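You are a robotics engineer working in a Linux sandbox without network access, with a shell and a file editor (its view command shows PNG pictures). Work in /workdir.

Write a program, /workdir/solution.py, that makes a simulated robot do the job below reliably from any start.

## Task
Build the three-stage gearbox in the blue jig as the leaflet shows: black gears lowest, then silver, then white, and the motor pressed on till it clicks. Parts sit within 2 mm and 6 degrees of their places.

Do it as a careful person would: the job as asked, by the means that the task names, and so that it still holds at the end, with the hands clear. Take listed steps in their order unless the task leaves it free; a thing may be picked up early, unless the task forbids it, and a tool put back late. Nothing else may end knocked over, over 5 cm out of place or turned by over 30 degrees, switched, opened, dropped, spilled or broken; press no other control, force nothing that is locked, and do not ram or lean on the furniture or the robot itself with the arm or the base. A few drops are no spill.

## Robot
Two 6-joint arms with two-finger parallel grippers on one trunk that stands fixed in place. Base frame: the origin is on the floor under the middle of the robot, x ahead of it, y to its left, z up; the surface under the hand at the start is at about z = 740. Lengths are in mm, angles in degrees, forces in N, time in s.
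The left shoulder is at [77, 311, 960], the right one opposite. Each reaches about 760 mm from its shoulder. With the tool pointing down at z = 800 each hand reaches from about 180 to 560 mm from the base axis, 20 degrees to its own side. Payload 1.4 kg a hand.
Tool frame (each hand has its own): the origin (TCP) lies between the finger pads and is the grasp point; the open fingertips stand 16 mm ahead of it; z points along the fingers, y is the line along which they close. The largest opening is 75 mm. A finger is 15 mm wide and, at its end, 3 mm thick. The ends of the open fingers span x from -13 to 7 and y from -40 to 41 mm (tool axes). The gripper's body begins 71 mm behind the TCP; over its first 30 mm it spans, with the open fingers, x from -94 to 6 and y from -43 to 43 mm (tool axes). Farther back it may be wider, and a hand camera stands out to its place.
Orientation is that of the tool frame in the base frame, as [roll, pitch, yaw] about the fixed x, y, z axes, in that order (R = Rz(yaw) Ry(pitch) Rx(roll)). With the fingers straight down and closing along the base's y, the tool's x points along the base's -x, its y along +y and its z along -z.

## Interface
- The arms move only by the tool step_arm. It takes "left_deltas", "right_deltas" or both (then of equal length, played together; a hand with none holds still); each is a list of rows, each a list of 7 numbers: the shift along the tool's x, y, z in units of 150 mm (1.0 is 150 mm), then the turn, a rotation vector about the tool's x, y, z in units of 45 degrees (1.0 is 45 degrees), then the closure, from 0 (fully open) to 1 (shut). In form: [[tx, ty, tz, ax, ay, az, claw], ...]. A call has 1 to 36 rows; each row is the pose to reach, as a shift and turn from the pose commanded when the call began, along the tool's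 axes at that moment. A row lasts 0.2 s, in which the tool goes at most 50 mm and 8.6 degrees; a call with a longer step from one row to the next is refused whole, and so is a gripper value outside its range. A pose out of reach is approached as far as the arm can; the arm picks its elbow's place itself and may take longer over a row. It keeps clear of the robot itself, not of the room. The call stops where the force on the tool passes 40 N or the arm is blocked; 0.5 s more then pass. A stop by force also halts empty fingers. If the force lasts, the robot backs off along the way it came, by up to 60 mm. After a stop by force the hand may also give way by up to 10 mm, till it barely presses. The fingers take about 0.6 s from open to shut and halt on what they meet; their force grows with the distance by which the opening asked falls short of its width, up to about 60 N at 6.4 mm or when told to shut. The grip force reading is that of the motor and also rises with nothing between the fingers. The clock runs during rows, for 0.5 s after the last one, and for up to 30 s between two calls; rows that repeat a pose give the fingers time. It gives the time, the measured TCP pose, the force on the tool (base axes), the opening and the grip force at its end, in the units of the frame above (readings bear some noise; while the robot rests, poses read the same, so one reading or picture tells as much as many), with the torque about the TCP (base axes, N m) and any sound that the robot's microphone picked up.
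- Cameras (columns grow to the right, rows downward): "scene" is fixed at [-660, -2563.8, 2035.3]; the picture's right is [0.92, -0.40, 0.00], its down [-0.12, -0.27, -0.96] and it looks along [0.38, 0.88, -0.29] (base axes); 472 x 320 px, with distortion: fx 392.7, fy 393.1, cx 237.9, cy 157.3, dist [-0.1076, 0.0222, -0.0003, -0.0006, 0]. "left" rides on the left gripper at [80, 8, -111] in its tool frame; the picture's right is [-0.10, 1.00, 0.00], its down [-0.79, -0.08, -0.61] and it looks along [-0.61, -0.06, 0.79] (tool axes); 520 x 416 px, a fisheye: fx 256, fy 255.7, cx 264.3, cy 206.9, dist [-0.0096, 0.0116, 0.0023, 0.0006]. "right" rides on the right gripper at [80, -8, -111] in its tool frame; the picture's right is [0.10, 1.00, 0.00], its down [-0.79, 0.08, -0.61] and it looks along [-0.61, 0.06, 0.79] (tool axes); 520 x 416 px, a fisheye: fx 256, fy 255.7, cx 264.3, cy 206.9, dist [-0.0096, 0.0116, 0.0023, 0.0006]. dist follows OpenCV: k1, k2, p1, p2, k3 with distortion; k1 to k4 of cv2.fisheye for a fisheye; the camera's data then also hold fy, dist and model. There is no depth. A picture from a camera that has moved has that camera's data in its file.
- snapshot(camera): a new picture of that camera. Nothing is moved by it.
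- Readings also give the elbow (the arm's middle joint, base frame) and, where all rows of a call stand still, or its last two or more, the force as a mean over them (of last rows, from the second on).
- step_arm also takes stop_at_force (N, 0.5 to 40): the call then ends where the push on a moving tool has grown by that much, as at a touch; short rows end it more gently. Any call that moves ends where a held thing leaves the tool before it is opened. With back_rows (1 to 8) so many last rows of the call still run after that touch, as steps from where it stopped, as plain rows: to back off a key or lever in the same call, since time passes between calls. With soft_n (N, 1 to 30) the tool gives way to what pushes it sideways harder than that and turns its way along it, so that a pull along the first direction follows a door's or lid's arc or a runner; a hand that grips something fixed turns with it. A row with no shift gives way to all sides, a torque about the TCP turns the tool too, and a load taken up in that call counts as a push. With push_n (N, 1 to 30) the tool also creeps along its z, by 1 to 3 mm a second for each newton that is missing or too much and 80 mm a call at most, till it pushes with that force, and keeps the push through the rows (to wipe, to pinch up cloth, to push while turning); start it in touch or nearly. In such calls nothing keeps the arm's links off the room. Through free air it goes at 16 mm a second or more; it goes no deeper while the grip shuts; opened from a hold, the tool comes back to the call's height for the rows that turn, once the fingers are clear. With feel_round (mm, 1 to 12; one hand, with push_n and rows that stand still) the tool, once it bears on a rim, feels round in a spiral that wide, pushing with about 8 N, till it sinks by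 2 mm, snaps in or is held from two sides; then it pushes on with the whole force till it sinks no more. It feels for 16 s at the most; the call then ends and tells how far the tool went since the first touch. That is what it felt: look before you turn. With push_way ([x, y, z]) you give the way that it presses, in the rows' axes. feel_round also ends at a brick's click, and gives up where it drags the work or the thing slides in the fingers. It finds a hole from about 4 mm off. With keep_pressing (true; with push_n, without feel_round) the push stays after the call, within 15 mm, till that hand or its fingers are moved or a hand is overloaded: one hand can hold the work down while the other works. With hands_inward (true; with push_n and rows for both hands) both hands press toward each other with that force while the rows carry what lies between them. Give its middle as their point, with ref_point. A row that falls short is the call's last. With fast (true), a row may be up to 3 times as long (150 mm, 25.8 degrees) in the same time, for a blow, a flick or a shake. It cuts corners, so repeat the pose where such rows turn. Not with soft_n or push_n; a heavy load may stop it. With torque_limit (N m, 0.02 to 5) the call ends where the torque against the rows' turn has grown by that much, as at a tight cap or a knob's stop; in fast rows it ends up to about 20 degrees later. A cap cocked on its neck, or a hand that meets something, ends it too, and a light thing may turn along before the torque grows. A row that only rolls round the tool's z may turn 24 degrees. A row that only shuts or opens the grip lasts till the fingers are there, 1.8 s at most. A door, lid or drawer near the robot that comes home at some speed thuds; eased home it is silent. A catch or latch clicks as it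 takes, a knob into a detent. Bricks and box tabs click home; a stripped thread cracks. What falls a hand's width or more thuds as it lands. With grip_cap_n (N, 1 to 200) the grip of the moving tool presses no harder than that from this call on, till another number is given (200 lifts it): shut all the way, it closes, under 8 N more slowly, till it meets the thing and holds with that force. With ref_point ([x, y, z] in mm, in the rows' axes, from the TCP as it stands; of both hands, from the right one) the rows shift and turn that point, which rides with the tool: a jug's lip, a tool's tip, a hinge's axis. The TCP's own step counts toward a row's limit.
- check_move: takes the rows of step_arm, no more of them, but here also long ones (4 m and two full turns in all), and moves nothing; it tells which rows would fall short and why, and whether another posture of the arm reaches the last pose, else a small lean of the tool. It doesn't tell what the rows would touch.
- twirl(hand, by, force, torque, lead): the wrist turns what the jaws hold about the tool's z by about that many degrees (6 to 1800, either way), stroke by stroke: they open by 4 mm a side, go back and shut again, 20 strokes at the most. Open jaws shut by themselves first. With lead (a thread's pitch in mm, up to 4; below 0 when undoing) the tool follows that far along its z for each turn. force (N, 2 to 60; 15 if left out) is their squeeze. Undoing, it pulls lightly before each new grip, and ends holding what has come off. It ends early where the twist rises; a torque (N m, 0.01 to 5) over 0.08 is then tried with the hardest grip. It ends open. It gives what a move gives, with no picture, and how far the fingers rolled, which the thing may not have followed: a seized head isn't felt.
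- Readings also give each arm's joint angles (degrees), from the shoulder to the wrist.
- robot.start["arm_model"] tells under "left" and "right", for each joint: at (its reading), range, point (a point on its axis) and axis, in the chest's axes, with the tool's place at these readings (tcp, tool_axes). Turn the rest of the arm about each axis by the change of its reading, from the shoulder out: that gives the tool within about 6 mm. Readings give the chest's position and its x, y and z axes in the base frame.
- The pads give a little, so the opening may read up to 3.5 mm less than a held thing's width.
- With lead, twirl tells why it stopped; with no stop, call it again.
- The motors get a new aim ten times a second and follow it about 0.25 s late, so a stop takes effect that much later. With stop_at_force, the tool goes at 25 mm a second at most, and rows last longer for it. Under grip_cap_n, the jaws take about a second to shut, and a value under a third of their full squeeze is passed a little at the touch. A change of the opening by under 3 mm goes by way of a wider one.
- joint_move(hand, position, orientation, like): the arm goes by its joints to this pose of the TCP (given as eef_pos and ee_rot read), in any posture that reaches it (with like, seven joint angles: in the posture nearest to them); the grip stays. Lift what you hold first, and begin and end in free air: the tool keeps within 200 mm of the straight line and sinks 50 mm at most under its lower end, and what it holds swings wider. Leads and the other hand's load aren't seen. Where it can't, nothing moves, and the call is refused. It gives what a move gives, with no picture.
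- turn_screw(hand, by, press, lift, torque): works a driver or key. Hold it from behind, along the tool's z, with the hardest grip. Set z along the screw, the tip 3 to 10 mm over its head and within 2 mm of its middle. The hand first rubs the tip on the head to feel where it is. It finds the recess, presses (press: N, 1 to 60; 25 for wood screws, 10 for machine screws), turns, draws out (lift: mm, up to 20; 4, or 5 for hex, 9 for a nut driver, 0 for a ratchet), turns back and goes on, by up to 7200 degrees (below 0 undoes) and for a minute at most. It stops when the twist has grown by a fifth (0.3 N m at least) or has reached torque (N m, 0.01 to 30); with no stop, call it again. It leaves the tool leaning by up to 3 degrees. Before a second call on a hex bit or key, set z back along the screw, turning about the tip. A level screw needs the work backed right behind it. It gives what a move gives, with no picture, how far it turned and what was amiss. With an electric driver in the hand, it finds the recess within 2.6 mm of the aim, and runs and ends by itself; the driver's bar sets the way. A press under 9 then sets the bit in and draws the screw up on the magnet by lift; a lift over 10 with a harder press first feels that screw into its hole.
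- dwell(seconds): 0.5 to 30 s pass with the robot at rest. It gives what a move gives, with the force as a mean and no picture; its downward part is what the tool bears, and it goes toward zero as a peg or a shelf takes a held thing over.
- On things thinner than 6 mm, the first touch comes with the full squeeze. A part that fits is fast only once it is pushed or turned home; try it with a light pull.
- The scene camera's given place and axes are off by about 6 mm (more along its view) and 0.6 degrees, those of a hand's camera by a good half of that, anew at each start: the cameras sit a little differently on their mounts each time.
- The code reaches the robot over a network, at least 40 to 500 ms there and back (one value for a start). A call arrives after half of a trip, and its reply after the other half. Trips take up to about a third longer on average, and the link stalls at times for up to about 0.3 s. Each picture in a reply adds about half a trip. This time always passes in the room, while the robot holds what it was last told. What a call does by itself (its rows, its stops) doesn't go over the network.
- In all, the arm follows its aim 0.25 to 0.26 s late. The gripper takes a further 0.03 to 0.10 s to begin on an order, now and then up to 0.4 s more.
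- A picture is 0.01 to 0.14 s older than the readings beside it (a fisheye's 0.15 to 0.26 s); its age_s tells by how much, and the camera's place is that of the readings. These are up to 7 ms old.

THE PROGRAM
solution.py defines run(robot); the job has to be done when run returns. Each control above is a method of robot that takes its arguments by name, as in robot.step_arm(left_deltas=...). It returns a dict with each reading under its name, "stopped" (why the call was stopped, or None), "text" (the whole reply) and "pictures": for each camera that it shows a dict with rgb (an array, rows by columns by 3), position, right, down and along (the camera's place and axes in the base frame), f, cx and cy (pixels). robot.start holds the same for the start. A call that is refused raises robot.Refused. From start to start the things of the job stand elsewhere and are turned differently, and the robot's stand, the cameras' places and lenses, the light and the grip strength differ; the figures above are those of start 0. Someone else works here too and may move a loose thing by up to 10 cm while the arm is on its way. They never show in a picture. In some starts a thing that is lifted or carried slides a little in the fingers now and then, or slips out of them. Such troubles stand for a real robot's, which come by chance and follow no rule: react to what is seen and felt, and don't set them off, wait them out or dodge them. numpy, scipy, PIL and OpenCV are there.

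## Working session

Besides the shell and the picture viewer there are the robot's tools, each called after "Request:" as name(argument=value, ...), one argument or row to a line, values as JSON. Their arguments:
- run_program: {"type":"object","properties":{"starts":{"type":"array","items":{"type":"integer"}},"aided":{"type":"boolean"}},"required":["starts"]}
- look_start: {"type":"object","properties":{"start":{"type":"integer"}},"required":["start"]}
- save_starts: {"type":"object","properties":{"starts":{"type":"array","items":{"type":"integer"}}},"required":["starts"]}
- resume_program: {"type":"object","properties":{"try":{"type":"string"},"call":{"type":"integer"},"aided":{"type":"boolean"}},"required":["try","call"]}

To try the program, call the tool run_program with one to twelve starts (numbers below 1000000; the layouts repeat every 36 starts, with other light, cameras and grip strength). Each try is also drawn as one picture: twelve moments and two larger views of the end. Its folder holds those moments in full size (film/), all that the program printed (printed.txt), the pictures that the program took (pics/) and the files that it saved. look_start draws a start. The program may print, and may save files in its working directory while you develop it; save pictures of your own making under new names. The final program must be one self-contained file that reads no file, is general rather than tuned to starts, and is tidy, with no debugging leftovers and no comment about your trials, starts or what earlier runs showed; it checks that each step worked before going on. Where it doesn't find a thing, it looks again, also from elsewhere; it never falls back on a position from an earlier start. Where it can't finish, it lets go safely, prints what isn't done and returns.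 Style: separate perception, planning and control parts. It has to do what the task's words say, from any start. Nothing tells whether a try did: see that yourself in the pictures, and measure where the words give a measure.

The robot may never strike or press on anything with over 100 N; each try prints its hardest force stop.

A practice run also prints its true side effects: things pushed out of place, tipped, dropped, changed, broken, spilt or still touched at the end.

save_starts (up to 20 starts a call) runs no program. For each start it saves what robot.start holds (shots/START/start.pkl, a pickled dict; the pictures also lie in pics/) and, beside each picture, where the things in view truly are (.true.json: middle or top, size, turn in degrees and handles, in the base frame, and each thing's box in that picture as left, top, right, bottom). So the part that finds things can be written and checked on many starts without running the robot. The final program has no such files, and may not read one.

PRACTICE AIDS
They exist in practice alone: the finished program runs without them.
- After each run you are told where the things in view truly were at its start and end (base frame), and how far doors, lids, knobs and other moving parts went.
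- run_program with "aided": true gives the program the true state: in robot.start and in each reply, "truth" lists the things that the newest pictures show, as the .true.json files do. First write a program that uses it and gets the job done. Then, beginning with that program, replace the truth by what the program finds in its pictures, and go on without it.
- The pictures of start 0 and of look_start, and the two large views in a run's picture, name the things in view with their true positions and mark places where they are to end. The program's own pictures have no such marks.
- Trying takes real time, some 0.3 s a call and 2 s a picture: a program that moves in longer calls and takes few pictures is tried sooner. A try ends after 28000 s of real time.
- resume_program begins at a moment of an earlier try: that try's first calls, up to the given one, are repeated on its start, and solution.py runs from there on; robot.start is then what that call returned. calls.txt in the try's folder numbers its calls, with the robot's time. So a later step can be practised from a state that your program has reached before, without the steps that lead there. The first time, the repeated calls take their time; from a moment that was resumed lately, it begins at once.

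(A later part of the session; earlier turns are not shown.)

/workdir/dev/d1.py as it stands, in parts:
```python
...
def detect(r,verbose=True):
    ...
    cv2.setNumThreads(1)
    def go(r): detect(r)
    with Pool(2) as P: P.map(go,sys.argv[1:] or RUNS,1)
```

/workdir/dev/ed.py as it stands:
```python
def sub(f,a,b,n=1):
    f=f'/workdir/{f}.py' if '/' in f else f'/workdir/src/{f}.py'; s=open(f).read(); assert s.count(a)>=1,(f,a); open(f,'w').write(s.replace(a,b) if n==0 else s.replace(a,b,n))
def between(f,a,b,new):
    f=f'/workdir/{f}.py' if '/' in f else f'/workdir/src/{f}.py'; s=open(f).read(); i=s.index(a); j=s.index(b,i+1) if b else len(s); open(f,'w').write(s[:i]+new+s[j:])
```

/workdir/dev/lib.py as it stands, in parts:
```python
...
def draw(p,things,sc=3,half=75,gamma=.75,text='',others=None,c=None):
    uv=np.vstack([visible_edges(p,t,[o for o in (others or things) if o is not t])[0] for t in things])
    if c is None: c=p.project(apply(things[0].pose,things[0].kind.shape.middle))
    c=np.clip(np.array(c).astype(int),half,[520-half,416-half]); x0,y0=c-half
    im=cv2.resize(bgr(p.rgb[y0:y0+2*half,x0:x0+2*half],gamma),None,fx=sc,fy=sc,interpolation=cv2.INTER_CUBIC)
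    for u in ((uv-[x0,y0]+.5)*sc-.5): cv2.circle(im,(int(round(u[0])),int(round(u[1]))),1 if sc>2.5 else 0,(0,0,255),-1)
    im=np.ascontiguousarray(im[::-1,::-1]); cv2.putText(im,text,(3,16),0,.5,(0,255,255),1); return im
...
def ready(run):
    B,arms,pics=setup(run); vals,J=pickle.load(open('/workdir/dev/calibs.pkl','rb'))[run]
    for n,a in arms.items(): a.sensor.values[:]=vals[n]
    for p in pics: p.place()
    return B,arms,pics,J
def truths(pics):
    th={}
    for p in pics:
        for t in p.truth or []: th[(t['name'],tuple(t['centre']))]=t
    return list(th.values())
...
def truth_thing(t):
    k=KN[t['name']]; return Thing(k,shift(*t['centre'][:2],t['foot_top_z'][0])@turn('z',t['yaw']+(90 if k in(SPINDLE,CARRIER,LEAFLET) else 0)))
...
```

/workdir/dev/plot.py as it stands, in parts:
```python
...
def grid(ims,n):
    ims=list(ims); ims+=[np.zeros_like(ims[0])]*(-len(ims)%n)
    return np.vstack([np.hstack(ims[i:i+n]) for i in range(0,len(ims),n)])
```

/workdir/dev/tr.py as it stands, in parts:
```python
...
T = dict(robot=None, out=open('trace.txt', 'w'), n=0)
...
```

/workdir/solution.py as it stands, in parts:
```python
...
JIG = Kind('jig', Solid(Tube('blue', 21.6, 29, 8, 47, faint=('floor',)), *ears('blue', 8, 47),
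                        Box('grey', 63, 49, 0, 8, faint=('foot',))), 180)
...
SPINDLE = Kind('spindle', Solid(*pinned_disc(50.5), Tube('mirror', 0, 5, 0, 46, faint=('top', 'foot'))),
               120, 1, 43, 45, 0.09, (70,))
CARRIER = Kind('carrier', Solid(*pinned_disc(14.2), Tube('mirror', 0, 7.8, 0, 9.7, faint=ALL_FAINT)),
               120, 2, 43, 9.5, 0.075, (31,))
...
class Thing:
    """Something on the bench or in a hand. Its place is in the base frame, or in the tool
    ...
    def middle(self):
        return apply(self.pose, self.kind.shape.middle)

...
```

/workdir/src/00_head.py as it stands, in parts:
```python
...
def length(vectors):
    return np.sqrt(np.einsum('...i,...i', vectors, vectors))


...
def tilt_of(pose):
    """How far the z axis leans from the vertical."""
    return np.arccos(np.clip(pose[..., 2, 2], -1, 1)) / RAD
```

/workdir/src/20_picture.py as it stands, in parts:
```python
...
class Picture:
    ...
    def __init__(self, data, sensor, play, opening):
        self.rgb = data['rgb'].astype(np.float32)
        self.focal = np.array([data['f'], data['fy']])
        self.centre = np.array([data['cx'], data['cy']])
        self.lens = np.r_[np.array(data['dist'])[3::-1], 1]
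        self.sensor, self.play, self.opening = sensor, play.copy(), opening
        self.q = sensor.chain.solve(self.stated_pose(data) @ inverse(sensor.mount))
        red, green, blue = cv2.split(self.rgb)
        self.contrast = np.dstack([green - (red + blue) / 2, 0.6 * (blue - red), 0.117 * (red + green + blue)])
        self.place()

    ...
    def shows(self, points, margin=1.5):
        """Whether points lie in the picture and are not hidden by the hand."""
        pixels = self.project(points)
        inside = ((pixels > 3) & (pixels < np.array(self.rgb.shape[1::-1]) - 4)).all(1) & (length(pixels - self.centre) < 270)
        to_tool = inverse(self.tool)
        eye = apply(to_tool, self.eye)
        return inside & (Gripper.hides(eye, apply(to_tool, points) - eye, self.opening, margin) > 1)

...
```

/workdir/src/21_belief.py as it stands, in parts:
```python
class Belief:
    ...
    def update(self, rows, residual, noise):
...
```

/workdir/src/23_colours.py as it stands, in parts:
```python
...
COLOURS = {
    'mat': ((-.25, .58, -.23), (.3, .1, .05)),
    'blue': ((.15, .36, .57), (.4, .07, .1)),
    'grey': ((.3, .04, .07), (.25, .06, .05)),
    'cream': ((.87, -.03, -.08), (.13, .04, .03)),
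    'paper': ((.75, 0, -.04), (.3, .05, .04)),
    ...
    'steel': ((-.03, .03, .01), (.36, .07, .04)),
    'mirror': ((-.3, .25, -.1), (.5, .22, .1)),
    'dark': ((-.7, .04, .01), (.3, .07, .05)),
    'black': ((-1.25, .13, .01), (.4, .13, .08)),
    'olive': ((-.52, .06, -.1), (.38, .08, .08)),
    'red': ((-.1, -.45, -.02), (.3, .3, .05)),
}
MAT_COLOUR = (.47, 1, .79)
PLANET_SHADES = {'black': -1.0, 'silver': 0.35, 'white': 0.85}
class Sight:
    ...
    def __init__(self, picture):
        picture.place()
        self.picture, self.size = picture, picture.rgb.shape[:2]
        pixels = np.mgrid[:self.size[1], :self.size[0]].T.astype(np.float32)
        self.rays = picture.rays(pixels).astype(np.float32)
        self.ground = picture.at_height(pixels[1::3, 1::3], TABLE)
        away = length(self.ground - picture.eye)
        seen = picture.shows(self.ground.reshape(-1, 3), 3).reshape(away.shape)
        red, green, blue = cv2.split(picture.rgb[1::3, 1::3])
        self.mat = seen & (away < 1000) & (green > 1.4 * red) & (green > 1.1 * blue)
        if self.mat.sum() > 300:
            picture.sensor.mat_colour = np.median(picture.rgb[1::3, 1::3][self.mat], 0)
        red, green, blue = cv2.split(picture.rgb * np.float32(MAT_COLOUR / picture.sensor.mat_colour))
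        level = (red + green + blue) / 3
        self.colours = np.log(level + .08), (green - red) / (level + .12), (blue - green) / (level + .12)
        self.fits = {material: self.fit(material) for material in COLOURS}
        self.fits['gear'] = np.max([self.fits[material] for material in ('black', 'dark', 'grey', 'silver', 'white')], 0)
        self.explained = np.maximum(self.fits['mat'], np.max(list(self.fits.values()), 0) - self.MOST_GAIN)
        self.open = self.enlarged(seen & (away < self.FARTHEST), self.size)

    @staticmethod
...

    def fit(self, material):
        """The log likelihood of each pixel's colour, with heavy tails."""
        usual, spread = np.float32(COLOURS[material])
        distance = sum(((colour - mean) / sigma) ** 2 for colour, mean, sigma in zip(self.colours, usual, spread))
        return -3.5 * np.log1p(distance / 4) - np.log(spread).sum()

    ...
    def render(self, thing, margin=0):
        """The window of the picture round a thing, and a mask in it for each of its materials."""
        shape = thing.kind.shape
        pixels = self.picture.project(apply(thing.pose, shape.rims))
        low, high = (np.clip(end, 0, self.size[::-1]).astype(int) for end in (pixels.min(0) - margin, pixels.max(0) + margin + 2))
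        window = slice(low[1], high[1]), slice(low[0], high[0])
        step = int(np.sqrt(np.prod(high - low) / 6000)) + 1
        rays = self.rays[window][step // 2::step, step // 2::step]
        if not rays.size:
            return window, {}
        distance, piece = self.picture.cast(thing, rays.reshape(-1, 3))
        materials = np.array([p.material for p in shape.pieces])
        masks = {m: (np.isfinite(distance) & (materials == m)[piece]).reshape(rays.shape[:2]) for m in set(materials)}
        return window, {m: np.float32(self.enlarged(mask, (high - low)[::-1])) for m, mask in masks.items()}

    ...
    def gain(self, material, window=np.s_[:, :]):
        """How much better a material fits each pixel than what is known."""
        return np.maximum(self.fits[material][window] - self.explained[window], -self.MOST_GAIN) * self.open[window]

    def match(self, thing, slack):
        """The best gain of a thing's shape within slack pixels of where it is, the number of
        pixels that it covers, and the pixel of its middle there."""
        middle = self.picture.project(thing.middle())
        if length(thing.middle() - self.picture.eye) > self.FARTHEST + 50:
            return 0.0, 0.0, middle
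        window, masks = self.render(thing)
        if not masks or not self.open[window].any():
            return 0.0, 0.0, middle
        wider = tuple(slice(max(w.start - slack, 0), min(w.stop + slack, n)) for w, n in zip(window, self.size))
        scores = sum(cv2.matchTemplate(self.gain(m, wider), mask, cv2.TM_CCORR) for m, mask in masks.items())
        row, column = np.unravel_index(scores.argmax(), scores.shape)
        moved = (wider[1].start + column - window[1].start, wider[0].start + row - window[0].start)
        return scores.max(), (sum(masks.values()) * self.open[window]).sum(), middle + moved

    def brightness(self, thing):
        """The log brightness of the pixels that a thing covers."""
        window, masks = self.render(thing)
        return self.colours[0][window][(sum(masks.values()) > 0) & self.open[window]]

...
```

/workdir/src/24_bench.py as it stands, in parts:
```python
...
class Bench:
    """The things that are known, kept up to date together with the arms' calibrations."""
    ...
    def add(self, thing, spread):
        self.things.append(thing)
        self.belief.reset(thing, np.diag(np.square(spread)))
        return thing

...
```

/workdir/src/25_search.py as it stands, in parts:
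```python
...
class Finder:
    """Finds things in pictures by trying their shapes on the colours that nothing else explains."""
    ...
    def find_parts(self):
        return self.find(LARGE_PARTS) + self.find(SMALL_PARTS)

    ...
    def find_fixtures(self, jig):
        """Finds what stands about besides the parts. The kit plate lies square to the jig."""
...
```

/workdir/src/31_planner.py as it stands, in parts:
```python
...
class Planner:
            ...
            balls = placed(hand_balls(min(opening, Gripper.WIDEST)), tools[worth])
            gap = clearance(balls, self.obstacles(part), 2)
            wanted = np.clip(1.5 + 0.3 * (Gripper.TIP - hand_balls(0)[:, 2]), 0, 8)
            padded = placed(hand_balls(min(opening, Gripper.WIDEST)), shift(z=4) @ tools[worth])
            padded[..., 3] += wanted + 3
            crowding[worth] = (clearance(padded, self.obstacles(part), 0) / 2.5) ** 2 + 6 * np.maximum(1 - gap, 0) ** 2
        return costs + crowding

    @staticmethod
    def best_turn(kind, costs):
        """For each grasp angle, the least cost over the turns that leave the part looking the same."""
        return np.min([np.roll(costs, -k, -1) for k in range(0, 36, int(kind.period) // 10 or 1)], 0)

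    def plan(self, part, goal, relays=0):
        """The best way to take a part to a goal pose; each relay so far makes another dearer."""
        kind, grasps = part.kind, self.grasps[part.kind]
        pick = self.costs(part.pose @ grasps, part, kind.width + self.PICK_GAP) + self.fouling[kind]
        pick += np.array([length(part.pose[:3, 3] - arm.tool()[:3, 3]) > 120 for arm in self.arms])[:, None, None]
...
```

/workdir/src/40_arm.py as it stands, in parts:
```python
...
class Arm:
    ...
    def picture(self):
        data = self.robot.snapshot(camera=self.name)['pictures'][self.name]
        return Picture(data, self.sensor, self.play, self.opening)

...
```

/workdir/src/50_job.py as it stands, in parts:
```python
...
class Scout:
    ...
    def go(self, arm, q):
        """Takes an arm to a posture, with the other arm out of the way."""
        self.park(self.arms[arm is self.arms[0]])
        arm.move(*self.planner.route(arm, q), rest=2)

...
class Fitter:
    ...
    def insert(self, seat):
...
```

View /workdir/view/a.png

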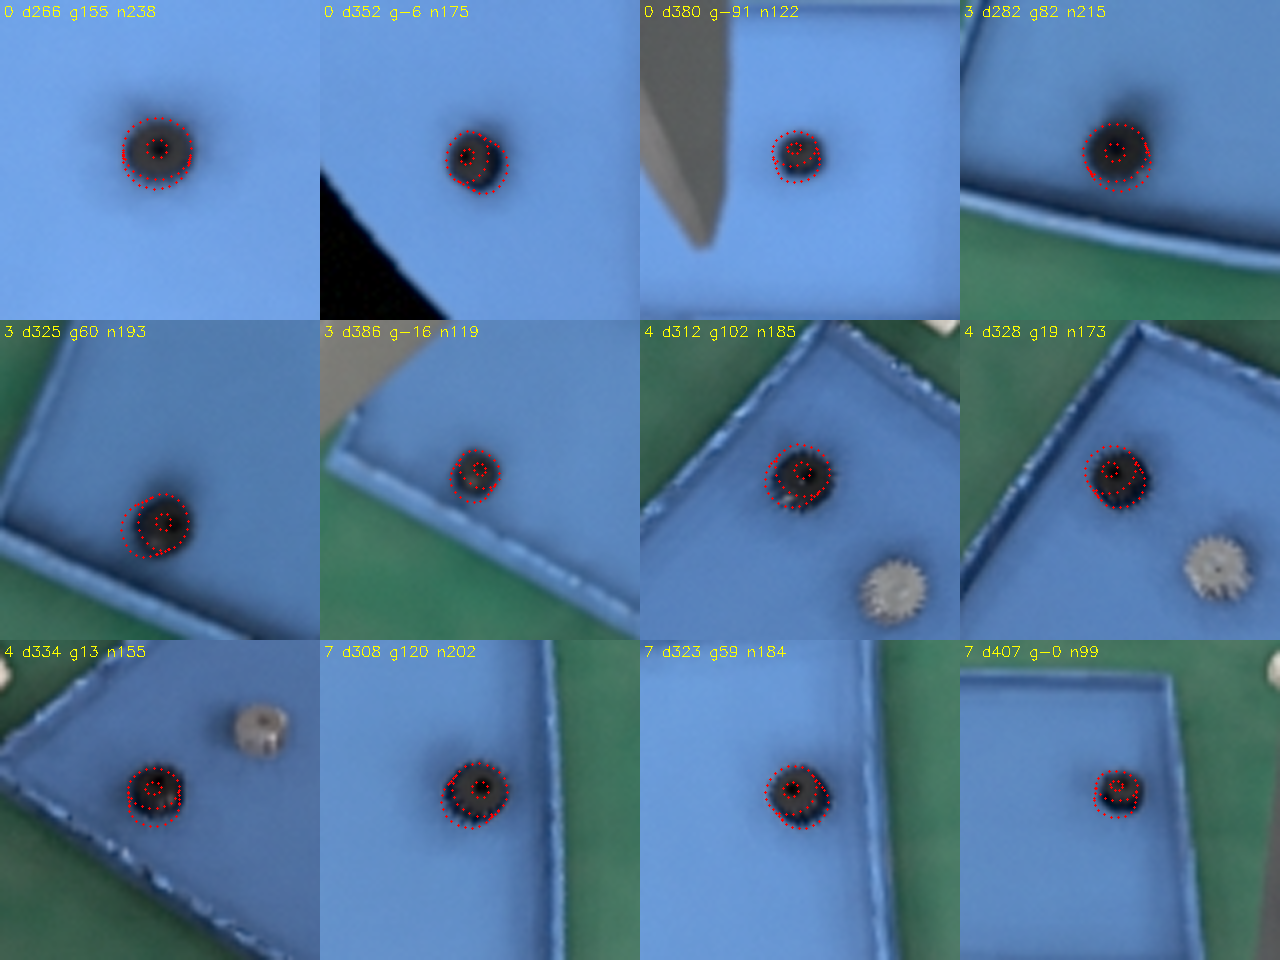

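```bash
cd /workdir/dev; cat > d4.py <<'EOF'
from d1 import *
for r in sys.argv[1:]:
    B,arms,pics,J=ready(r); S=[p for i,p in enumerate(p for p in pics if p.tag=='survey') if i%7]; T=[t for t in truths(pics) if 'black planet gear' in t['name'] and t['foot_top_z'][0]==744]
    b=Bench(); b.belief=B; B.covariance*=.02; jig=b.add(Thing(JIG,J),[.1]*6); f=Finder(b,S); f.find_fixtures(jig)
    for u in T[:1]:
        t=truth_thing(u)
        for s in sorted([s for s in f.sights if s.picture.shows(t.middle()[None])[0]],key=lambda s:length(s.picture.eye-t.middle()))[:2]:
            c=np.round(s.match(t,6)[2]).astype(int); row=np.s_[c[1]+2,c[0]-10:c[0]+11]
            print(r); print(np.array([x[row] for x in s.colours]+[s.gain('gear')[row]]).round(1))
EOF
python3 d4.py 011_start0 012_start4
```

```text
011_start0
[[ 0.  -0.1 -0.3 -0.7 -0.9 -1.  -1.  -1.  -1.1 -1.4 -1.6 -1.6 -1.4 -1.2 -1.  -0.9 -1.  -1.  -0.7 -0.3 -0. ]
 [ 0.3  0.3  0.3  0.2  0.2  0.1  0.1  0.1  0.1  0.1  0.1  0.1  0.1  0.   0.   0.   0.1  0.2  0.3  0.3  0.3]
 [ 0.5  0.5  0.5  0.4  0.3  0.1  0.1  0.1  0.1  0.1  0.2  0.2  0.1  0.1  0.1  0.1  0.1  0.3  0.4  0.5  0.5]
 [-3.  -3.  -3.  -3.   1.3  3.   3.   3.   3.   3.   3.   3.   3.   3.   3.   3.   3.   1.6 -3.  -3.  -3. ]]
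011_start0
[[ 0.2  0.1  0.1  0.  -0.1 -0.3 -0.7 -1.4 -1.6 -1.6 -1.3 -1.1 -1.1 -1.2 -1.6 -2.  -1.7 -1.2 -0.9 -0.4 -0. ]
 [ 0.4  0.4  0.4  0.4  0.3  0.3  0.3  0.3  0.2  0.1  0.1  0.1  0.   0.  -0.   0.   0.   0.1  0.2  0.3  0.3]
 [ 0.5  0.5  0.5  0.5  0.5  0.5  0.6  0.7  0.5  0.3  0.2  0.1  0.1  0.  -0.   0.1  0.1  0.2  0.4  0.5  0.5]
 [-3.  -3.  -3.  -3.  -3.  -3.  -3.  -3.  -1.5  2.5  3.   3.   3.   3.   3.   3.   3.   3.  -1.7 -3.  -3. ]]
012_start4
[[ 0.2  0.2  0.2  0.1 -0.1 -0.5 -1.  -1.1 -1.2 -1.6 -1.7 -1.6 -1.3 -1.1 -1.1 -1.1 -1.1 -1.1 -0.8 -0.2  0.1]
 [ 0.4  0.4  0.4  0.3  0.3  0.3  0.2  0.1  0.1  0.1  0.   0.1  0.1  0.1  0.1  0.1  0.1  0.2  0.4  0.3  0.4]
 [ 0.6  0.6  0.5  0.5  0.4  0.4  0.3  0.1  0.   0.   0.1  0.   0.1  0.1  0.1  0.1  0.2  0.4  0.6  0.5  0.5]
 [-3.  -3.  -3.  -3.  -3.  -3.   1.6  3.   3.   3.   3.   3.   3.   3.   3.   3.   3.  -2.3 -3.  -3.  -3. ]]
012_start4
[[ 0.2  0.1  0.1  0.  -0.1 -0.8 -1.6 -1.4 -1.1 -1.1 -1.1 -1.3 -2.1 -2.2 -1.8 -1.3 -1.1 -1.  -0.5 -0.1  0.1]
 [ 0.4  0.4  0.4  0.3  0.3  0.4  0.4  0.1  0.1  0.   0.1  0.1  0.   0.   0.   0.1  0.1  0.2  0.3  0.3  0.3]
 [ 0.6  0.6  0.6  0.5  0.5  0.6  0.7  0.3  0.1  0.   0.   0.   0.1  0.2  0.1  0.   0.1  0.4  0.5  0.5  0.5]
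 [-3.  -3.  -3.  -3.  -3.  -3.  -3.   3.   3.   3.   3.   3.   3.   3.   3.   3.   3.  -1.8 -3.  -3.  -3. ]]
```

```bash
cd /workdir; python3 - <<'EOF'
import sys; sys.path.insert(0,'/workdir/dev')
from ed import *
sub('23_colours','''        wider = tuple(''','''        core = cv2.blur(sum(masks.values()), (3, 3), borderType=cv2.BORDER_CONSTANT) ** 4
        masks = {material: mask * core for material, mask in masks.items()}
        wider = tuple(''')
sub('23_colours','''        pixels that it covers, and the pixel of its middle there."""''','''        pixels that it covers, and the pixel of its middle there. Its blurred border counts little."""''')
EOF
cd dev; python3 d1.py | cut -c1-330
```

```text
Still running in the background as job /tmp/bash_jobs.1000/194a79888c49 (pid 5703).
```

```bash
cat /tmp/bash_jobs.1000/194a79888c49/stdout /tmp/bash_jobs.1000/194a79888c49/stderr; top -bn1 | head -15
```

```text
top - 00:19:18 up  6:50,  0 users,  load average: 0.13, 1.56, 1.24
Tasks: 86 total, 1 running, 85 sleep, 0 d-sleep, 0 stopped, 0 zombie
%Cpu(s):  0.0 us,  2.3 sy,  0.0 ni, 93.0 id,  0.0 wa,  0.0 hi,  2.3 si,  2.3 st 
MiB Mem :   3984.8 total,   1665.3 free,   2397.1 used,     93.1 buff/cache     
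MiB Swap:      0.0 total,      0.0 free,      0.0 used.   1587.7 avail Mem 

  PID USER      PR  NI    VIRT    RES    SHR S  %CPU  %MEM     TIME+ COMMAND
  440 root      20   0   42960  25916   3468 S   4.9   0.6   2:50.87 python3.13
  444 root      20   0    5556   1116   1000 S   4.9   0.0   0:02.81 memfd:sea+
 5715 root      20   0       0      0      0 I   4.9   0.0   0:01.00 kdamond.0
    1 root      10 -10   66588  13576  10008 S   0.0   0.3   1:13.57 process_a+
    2 root      20   0       0      0      0 S   0.0   0.0   0:00.00 kthreadd
    3 root      20   0       0      0      0 S   0.0   0.0   0:00.00 pool_work+
    4 root       0 -20       0      0      0 I   0.0   0.0   0:00.00 kworker/R+
    5 root       0 -20       0      0      0 I   0.0   0.0   0:00.00 kworker/R+
```

```bash
cd /workdir; python3 - <<'EOF'
import sys; sys.path.insert(0,'/workdir/dev')
from ed import *
sub('20_picture',"self.rgb = data['rgb'].astype(np.float32)","self.rgb = data['rgb']")
sub('20_picture',"cv2.split(self.rgb)","cv2.split(np.float32(self.rgb))")
sub('23_colours','''        self.rays = picture.rays(pixels).astype(np.float32)
''','')
sub('23_colours',"cv2.split(picture.rgb[1::3, 1::3])","cv2.split(np.float32(picture.rgb[1::3, 1::3]))")
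sub('23_colours','''        self.colours = np.log(level + .08), (green - red) / (level + .12), (blue - green) / (level + .12)
        self.fits = {material: self.fit(material) for material in COLOURS}
        self.fits['gear'] = np.max([self.fits[material] for material in ('black', 'dark', 'grey', 'silver', 'white')], 0)
        self.explained = np.maximum(self.fits['mat'], np.max(list(self.fits.values()), 0) - self.MOST_GAIN)
''','''        colours = np.log(level + .08), (green - red) / (level + .12), (blue - green) / (level + .12)
        fits = {material: self.fit(colours, material) for material in COLOURS}
        fits['gear'] = np.max([fits[material] for material in ('black', 'dark', 'grey', 'silver', 'white')], 0)
        self.explained = np.maximum(fits['mat'], np.max(list(fits.values()), 0) - self.MOST_GAIN)
        self.shades, self.fits = np.float16(colours[0]), {material: np.float16(fit) for material, fit in fits.items()}
''')
sub('23_colours','''    def fit(self, material):''','''    @staticmethod
    def fit(colours, material):''')
sub('23_colours',"zip(self.colours, usual","zip(colours, usual")
sub('23_colours',"return self.colours[0][window]","return self.shades[window]")
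sub('23_colours','''        rays = self.rays[window][step // 2::step, step // 2::step]
        if not rays.size:
            return window, {}
''','''        if min(high - low) <= step:
            return window, {}
        rays = self.picture.rays(np.mgrid[window[::-1]].T[step // 2::step, step // 2::step])
''')
sub('dev/d1',"    def go(r): detect(r)","    def go(r): detect(r); import gc; gc.collect()")
EOF
cd dev; timeout 200 python3 m1.py
```

```text
base 46
24 136
sights 254 0.8326680660247803
257 2.0760302543640137
258 258 11.84481167793274
```

```bash
cd /workdir; python3 - <<'EOF'
import sys; sys.path.insert(0,'/workdir/dev')
from ed import *
sub('23_colours','''        if min(high - low) <= step:
            return window, {}
        rays = self.picture.rays(np.mgrid[window[::-1]].T[step // 2::step, step // 2::step])
''','''        rays = np.float32(self.rays[window][step // 2::step, step // 2::step])
        if not rays.size:
            return window, {}
''')
sub('23_colours','''        self.ground = picture''','''        self.rays = np.float16(picture.rays(pixels))
        self.ground = picture''')
EOF
cd dev; timeout 200 python3 m1.py; timeout 400 python3 d1.py | cut -c1-330
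```

```text
base 46
24 136
sights 269 1.2789146900177002
271 2.6263251304626465
273 273 9.000710248947144
011_start1 1.2 1.2 5.2 s LACKS [] white planet gear [-0. -0.] 0 tilt 0/0 [1278.6    2.5] 0.61 | white planet gear [-1. -1.] 0 tilt 0/0 [1211.     2.6] 0.53 T [0.72, 0.73, 0.74] F [0.28, 0.42] [-0.95  0.19  0.27  0.42  0.53]
011_start0 1.5 1.5 8.8 s LACKS ['planet'] black planet gear [ 3. -1.] 0 tilt 0/0 [1551.3    2.5] -0.47 T [0.69, 0.74, 0.76] F [0.38, 0.51, 0.53] [0.29 0.33 0.33 0.76 0.78]
011_start5 2.1 1.5 4.8 s LACKS []  T [0.77, 0.78, 0.87] F [0.35, 0.4, 0.57] [-0.92  0.34  0.38  0.39  0.67]
012_start2 1.2 1.2 7.8 s LACKS [] geared motor [5. 6.] -6 tilt 25/22 [20195.2     2.1] -0.25 T [0.79, 0.82, 0.83] F [0.3, 0.38, 0.43] [-0.91  0.29  0.3   0.33  0.86]
012_start3 1.8 1.5 5.9 s LACKS [] black planet gear [4. 1.] 0 tilt 0/0 [494.4   0.8] -0.81 T [0.7, 0.74, 0.74] F [0.37, 0.39, 0.41] [-0.81  0.35  0.36  0.43  0.82]
012_start4 1.1 1.3 5.7 s LACKS [] black planet gear [ 2. -2.] 0 tilt 0/0 [483.2   0.9] -0.95 T [0.69, 0.71, 0.77] F [] [-0.95  0.15  0.22  0.4   0.83]
012_start7 1.0 1.2 5.0 s LACKS [] output spindle [8. 6.] 0 tilt 0/0 [2647.9    2.3] -0.06 T [0.75, 0.8, 0.82] F [0.32] [-0.91  0.31  0.32  0.35  0.67]
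012_start10 1.0 1.2 4.9 s LACKS [] planet carrier [1. 4.] 0 tilt 0/31 [4790.7    1.5] 0.84 T [0.67, 0.8, 0.85] F [] [-0.85  0.42  0.45  0.57  0.76]
012_start14 1.8 1.2 5.6 s LACKS []  T [0.76, 0.8, 0.81] F [0.42, 0.52] [-0.94  0.2   0.31  0.41  0.85]
012_start16 1.0 1.2 4.6 s LACKS [] gear cover [2. 8.] 1 tilt 0/15 [9100.6    2.4] 0.21 T [0.74, 0.76, 0.77] F [] [-1.04  0.33  0.34  0.36  0.64]
012_start17 1.0 1.2 3.9 s LACKS [] gear cover [2. 3.] -18 tilt 62/62 [9240.9    2.4] 0.29 T [0.75, 0.77, 0.77] F [] [-0.86  0.3   0.32  0.37  0.89]
012_start18 0.9 1.3 4.1 s LACKS [] geared motor [10.  3.] -2 tilt 0/0 [14789.1     2.3] -0.40 | silver planet gear [-67. 318.] 0 tilt 0/0 [251.3   1.2] 0.61 T [0.67, 0.75, 0.81] F [0.36, 0.45, 0.65] [0.32 0.32 0.4  0.61 0.85]
012_start20 0.9 0.9 5.3 s LACKS [] black planet gear [ 4. -1.] 0 tilt 0/0 [1026.1    2.5] -0.76 | white planet gear [ 1. -1.] 0 tilt 0/0 [623.8   2.5] 0.16 T [0.63, 0.69, 0.71] F [0.19, 0.28, 0.31] [-0.76  0.16  0.39  0.41  0.48]
012_start22 1.0 1.0 5.1 s LACKS ['carrier'] silver planet gear [0. 0.] 0 tilt 0/0 [1444.     2.7] 0.08 T [0.64, 0.65, 0.67] F [0.3, 0.36] [-0.92  0.08  0.21  0.26  0.85]
```

```bash
cd /workdir; python3 - <<'EOF'
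import sys; sys.path.insert(0,'/workdir/dev')
from ed import *
sub('23_colours','''    'olive':''','''    'black on blue': ((-1.2, .22, .3), (.35, .1, .15)),
    'olive':''')
sub('23_colours',"('black', 'dark', 'grey', 'silver', 'white')], 0)","GEAR_MATERIALS], 0)")
sub('23_colours',"MAT_COLOUR = (","GEAR_MATERIALS = ('black', 'black on blue', 'dark', 'grey', 'silver', 'white')\nMAT_COLOUR = (")
EOF
cd dev; cat > d5.py <<'EOF'
from d1 import *
r=sys.argv[1]; B,arms,pics,J=ready(r); S=[p for i,p in enumerate(p for p in pics if p.tag=='survey') if i%7]
b=Bench(); b.belief=B; B.covariance*=.02; jig=b.add(Thing(JIG,J),[.1]*6); f=Finder(b,S); f.find_fixtures(jig)
ta=f.try_attitudes
def t2(g):
    o=ta(g)
    if g.thing.kind in(CARRIER,SPINDLE): print(g.thing.kind.name,g.thing.middle().round(),'%.0f %.2f'%(g.gain,g.density),[('%.0f %.0f %.2f'%(tilt_of(r.thing.pose),r.gain,r.density)) for r in o.rivals])
    return o
f.try_attitudes=t2; f.find_parts(); ims=[]
for u in truths(pics):
    if u['name']=='planet carrier':
        print(u); t=truth_thing(u)
        for s in sorted([s for s in f.sights if s.picture.shows(t.middle()[None])[0]],key=lambda s:length(s.picture.eye-t.middle()))[:3]: ims.append(draw(s.picture,[t],4,45))
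cv2.imwrite('/workdir/view/a.png',grid(ims,3))
EOF
timeout 400 python3 d1.py 011_start0 012_start3 012_start4 012_start7 012_start18 012_start22| cut -c1-330; python3 d5.py 012_start22 | cut -c1-300
```

```text
012_start3 2.1 1.9 6.2 s LACKS []  T [0.7, 0.74, 0.74] F [0.37, 0.39, 0.41] [-0.81  0.35  0.36  0.43  0.82]
011_start0 2.1 1.8 10.2 s LACKS [] black planet gear [ 3. -1.] 0 tilt 0/0 [1551.3    2.5] -0.47 T [0.69, 0.74, 0.76] F [] [-0.47  0.29  0.33  0.33  0.76]
012_start4 1.6 1.7 5.9 s LACKS []  T [0.69, 0.71, 0.77] F [] [-0.97  0.15  0.22  0.4   0.83]
012_start7 1.2 1.7 6.5 s LACKS [] output spindle [8. 6.] 0 tilt 0/0 [2647.9    2.3] -0.06 T [0.75, 0.8, 0.82] F [0.32] [-0.91  0.31  0.32  0.35  0.67]
012_start18 1.5 1.4 6.5 s LACKS [] geared motor [10.  3.] -2 tilt 0/0 [14789.1     2.3] -0.40 | silver planet gear [-67. 318.] 0 tilt 0/0 [251.3   1.2] 0.61 T [0.67, 0.75, 0.81] F [0.36, 0.45, 0.65] [0.32 0.32 0.4  0.61 0.85]
012_start22 1.5 2.0 7.0 s LACKS ['carrier'] silver planet gear [0. 0.] 0 tilt 0/0 [1444.     2.7] 0.08 T [0.64, 0.65, 0.67] F [0.3, 0.36] [-0.92  0.08  0.21  0.26  0.85]
spindle [484. 274. 776.] 6262 1.83 ['0 6200 1.77', '70 -175 -0.08', '70 -440 -0.15', '70 -943 -0.39', '70 797 0.25']
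carrier [598.  49. 751.] 5386 2.47 ['0 5386 2.47', '31 5059 1.98', '31 4990 2.05', '31 5147 1.99', '31 4544 2.09']
carrier [369. 329. 751.] 1842 0.68 ['0 1842 0.68', '31 1851 0.70', '31 1766 0.72', '31 1884 0.67', '31 1641 0.74']
carrier [369. 318. 751.] 1369 0.50 ['0 1369 0.50', '31 540 0.21', '31 877 0.36', '31 921 0.33', '31 737 0.34']
carrier [251. -64. 751.] -219 -1.28 ['0 -1 -0.03', '31 -689 -1.91', '31 -699 -1.91', '31 1 0.05', '31 1 0.05']
carrier [332.  41. 751.] -917 -1.73 ['0 -516 -1.47', '31 -17 -0.19', '31 -2 -0.04', '31 0 0.00', '31 0 0.00']
carrier [503. 275. 757.] -1678 -2.14 ['0 -1617 -2.12', '31 -747 -1.95', '31 -1026 -2.16', '31 -1309 -2.23', '31 -768 -1.89']
carrier [ 376. -364.  751.] -1693 -2.42 ['0 -1585 -2.70', '31 -1098 -2.53', '31 -1070 -2.47', '31 -1233 -2.68', '31 -1005 -2.40']
carrier [ 391. -321.  751.] -1715 -2.59 ['0 -2225 -2.72', '31 -1229 -2.48', '31 -2138 -2.50', '31 -1686 -2.38', '31 -1375 -2.50']
carrier [292. -69. 751.] -1960 -2.45 ['0 -2313 -2.52', '31 -3436 -2.32', '31 -3181 -2.27', '31 -3078 -2.27', '31 -2272 -2.19']
carrier [516. 269. 757.] -2891 -2.21 ['0 -2596 -2.30', '31 -3409 -2.26', '31 -2738 -2.08', '31 -1955 -2.31', '31 -1401 -1.92']
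carrier [498. 249. 757.] -3435 -2.36 ['0 -5193 -2.57', '31 -4507 -2.43', '31 -3087 -2.48', '31 -2589 -2.45', '31 -4283 -2.51']
carrier [508.  -1. 759.] -4691 -1.06 ['0 -4691 -1.06', '31 -1879 -0.61', '31 -2222 -0.64', '31 -4897 -1.04', '31 -4058 -0.92']
carrier [506.  93. 759.] -4958 -1.33 ['0 -4958 -1.33', '31 -1905 -0.73', '31 -2246 -0.87', '31 -2228 -0.78', '31 -3532 -1.27']
carrier [523. 247. 757.] -5034 -2.43 ['0 -5938 -2.54', '31 -5434 -2.43', '31 -5980 -2.54', '31 -3711 -2.35', '31 -5301 -2.49']
carrier [518. 290. 757.] -5802 -2.70 ['0 -3649 -2.48', '31 -5023 -2.61', '31 -4638 -2.65', '31 -2914 -2.45', '31 -5395 -2.58']
carrier [308. 283. 751.] -6674 -2.99 ['0 -6550 -2.99', '31 -5042 -2.98', '31 -6145 -2.99', '31 -6269 -2.98', '31 -6648 -2.99']
carrier [501. 320. 757.] -8705 -2.89 ['0 -8705 -2.89', '31 -5697 -2.87', '31 -6277 -2.88', '31 -7170 -2.90', '31 -8197 -2.91']
{'name': 'planet carrier', 'centre': [598.0, 51.0, 752.0], 'size': [43.0, 43.0, 24.0], 'yaw': -156.0, 'tilt': 0, 'foot_top_z': [740.0, 763.0]}
{'name': 'planet carrier', 'centre': [365.0, 325.0, 753.0], 'size': [43.0, 43.0, 24.0], 'yaw': -67.0, 'tilt': 31, 'foot_top_z': [728.0, 778.0]}
```

View /workdir/view/a.png

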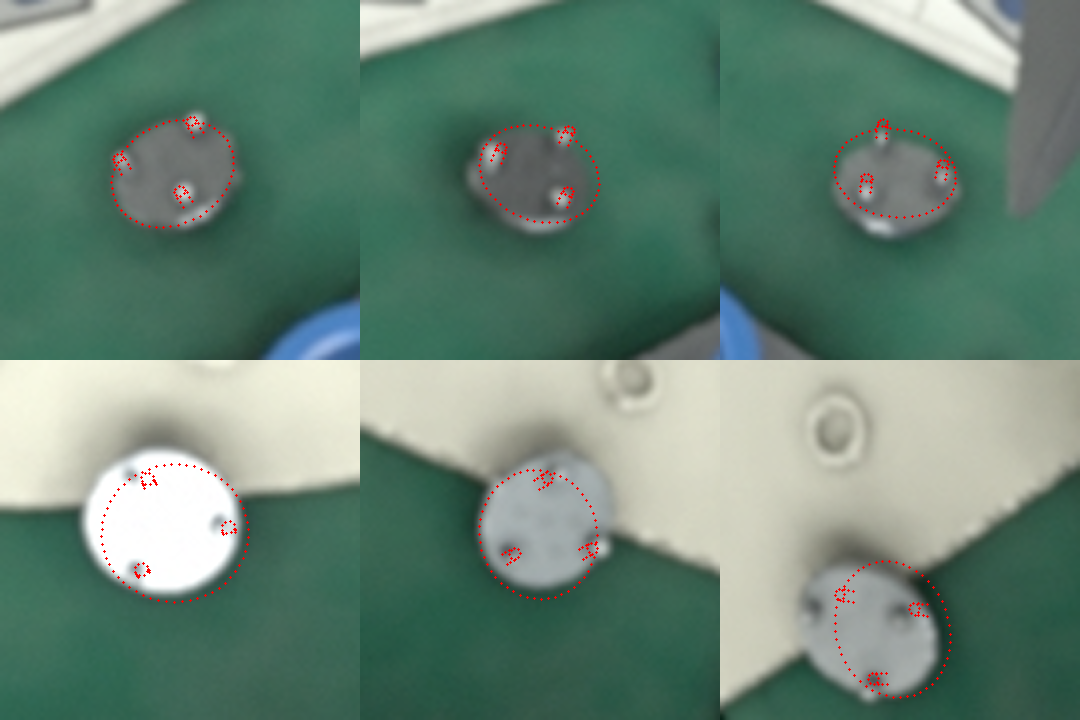

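```bash
cd /workdir; python3 - <<'EOF'
import sys; sys.path.insert(0,'/workdir/dev')
from ed import *
sub('23_colours','''    'mirror':''','''    'glare': ((.8, 0, 0), (.6, .08, .055)),
    'mirror':''')
sub('23_colours','''        fits['gear'] = np.max([fits[material] for material in GEAR_MATERIALS], 0)
''','''        fits.update({material: np.max([fits[look] for look in looks], 0) for material, looks in LOOKS.items()})
''')
sub('23_colours',"GEAR_MATERIALS = ('black', 'black on blue', 'dark', 'grey', 'silver', 'white')","LOOKS = {'gear': ('black', 'black on blue', 'dark', 'grey', 'silver', 'white'), 'steel': ('steel', 'glare'), 'silver': ('silver', 'glare')}")
EOF
cd dev; timeout 500 python3 d1.py | cut -c1-330
```

```text
011_start1 1.7 1.4 6.8 s LACKS [] white planet gear [-0. -0.] 0 tilt 0/0 [1278.6    2.5] 0.61 | white planet gear [-1. -1.] 0 tilt 0/0 [1211.     2.6] 0.53 T [0.72, 0.73, 0.74] F [0.28, 0.42] [-0.95  0.19  0.27  0.42  0.53]
011_start0 2.0 1.9 11.5 s LACKS [] planet carrier [10.  6.] 0 tilt 0/0 [8405.4    2.4] 0.03 | black planet gear [ 3. -1.] 0 tilt 0/0 [1551.3    2.5] -0.47 T [0.69, 0.74, 0.76] F [] [-0.47  0.29  0.33  0.33  0.76]
011_start5 1.6 2.2 6.9 s LACKS []  T [0.77, 0.78, 0.87] F [0.33, 0.37, 0.57] [-0.92  0.34  0.38  0.39  0.67]
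012_start2 1.2 1.7 7.9 s LACKS [] geared motor [5. 6.] -6 tilt 25/22 [20472.9     2.1] -0.25 T [0.79, 0.82, 0.83] F [0.31, 0.38, 0.43] [-0.91  0.29  0.3   0.33  0.86]
012_start3 1.6 1.8 8.6 s LACKS []  T [0.7, 0.74, 0.74] F [0.37, 0.38, 0.41] [-0.81  0.35  0.35  0.43  0.82]
012_start4 1.6 2.0 12.1 s LACKS []  T [0.69, 0.71, 0.77] F [] [-0.97  0.15  0.22  0.4   0.83]
012_start7 1.3 1.9 9.7 s LACKS [] output spindle [8. 6.] 0 tilt 0/0 [2661.2    2.3] -0.06 T [0.75, 0.8, 0.82] F [0.32] [-0.91  0.31  0.32  0.35  0.67]
012_start10 1.9 2.5 8.2 s LACKS [] planet carrier [2. 2.] 0 tilt 0/31 [8415.3    2.7] 0.84 T [0.67, 0.8, 0.85] F [] [-0.85  0.42  0.45  0.57  0.76]
012_start14 1.7 2.8 13.7 s LACKS []  T [0.76, 0.8, 0.81] F [0.42, 0.52] [-0.94  0.2   0.31  0.41  0.85]
012_start16 1.6 1.9 8.3 s LACKS [] gear cover [2. 8.] 1 tilt 0/15 [9108.1    2.4] 0.21 T [0.74, 0.76, 0.77] F [] [-1.04  0.33  0.34  0.36  0.64]
012_start17 1.0 1.1 6.7 s LACKS [] gear cover [2. 3.] -18 tilt 62/62 [9523.3    2.5] 0.29 T [0.75, 0.77, 0.81] F [] [-0.86  0.3   0.32  0.37  0.89]
012_start18 1.2 1.5 12.3 s LACKS [] geared motor [10.  3.] -2 tilt 0/0 [14926.7     2.3] -0.40 | silver planet gear [-67. 318.] 0 tilt 0/0 [256.7   1.2] 0.61 T [0.67, 0.75, 0.81] F [0.36, 0.45, 0.66] [0.32 0.32 0.4  0.61 0.85]
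012_start20 1.0 1.1 10.5 s LACKS [] black planet gear [ 4. -1.] 0 tilt 0/0 [1026.5    2.5] -0.76 | white planet gear [ 1. -1.] 0 tilt 0/0 [623.8   2.5] 0.16 T [0.63, 0.69, 0.7] F [0.19, 0.28, 0.31] [-0.76  0.16  0.39  0.41  0.48]
012_start22 1.7 1.7 11.5 s LACKS [] planet carrier [-0.  2.] 0 tilt 0/31 [6852.9    2.5] 0.97 | silver planet gear [0. 0.] 0 tilt 0/0 [1444.     2.7] 0.08 T [0.64, 0.65, 0.67] F [] [-0.92  0.08  0.21  0.26  0.85]
```

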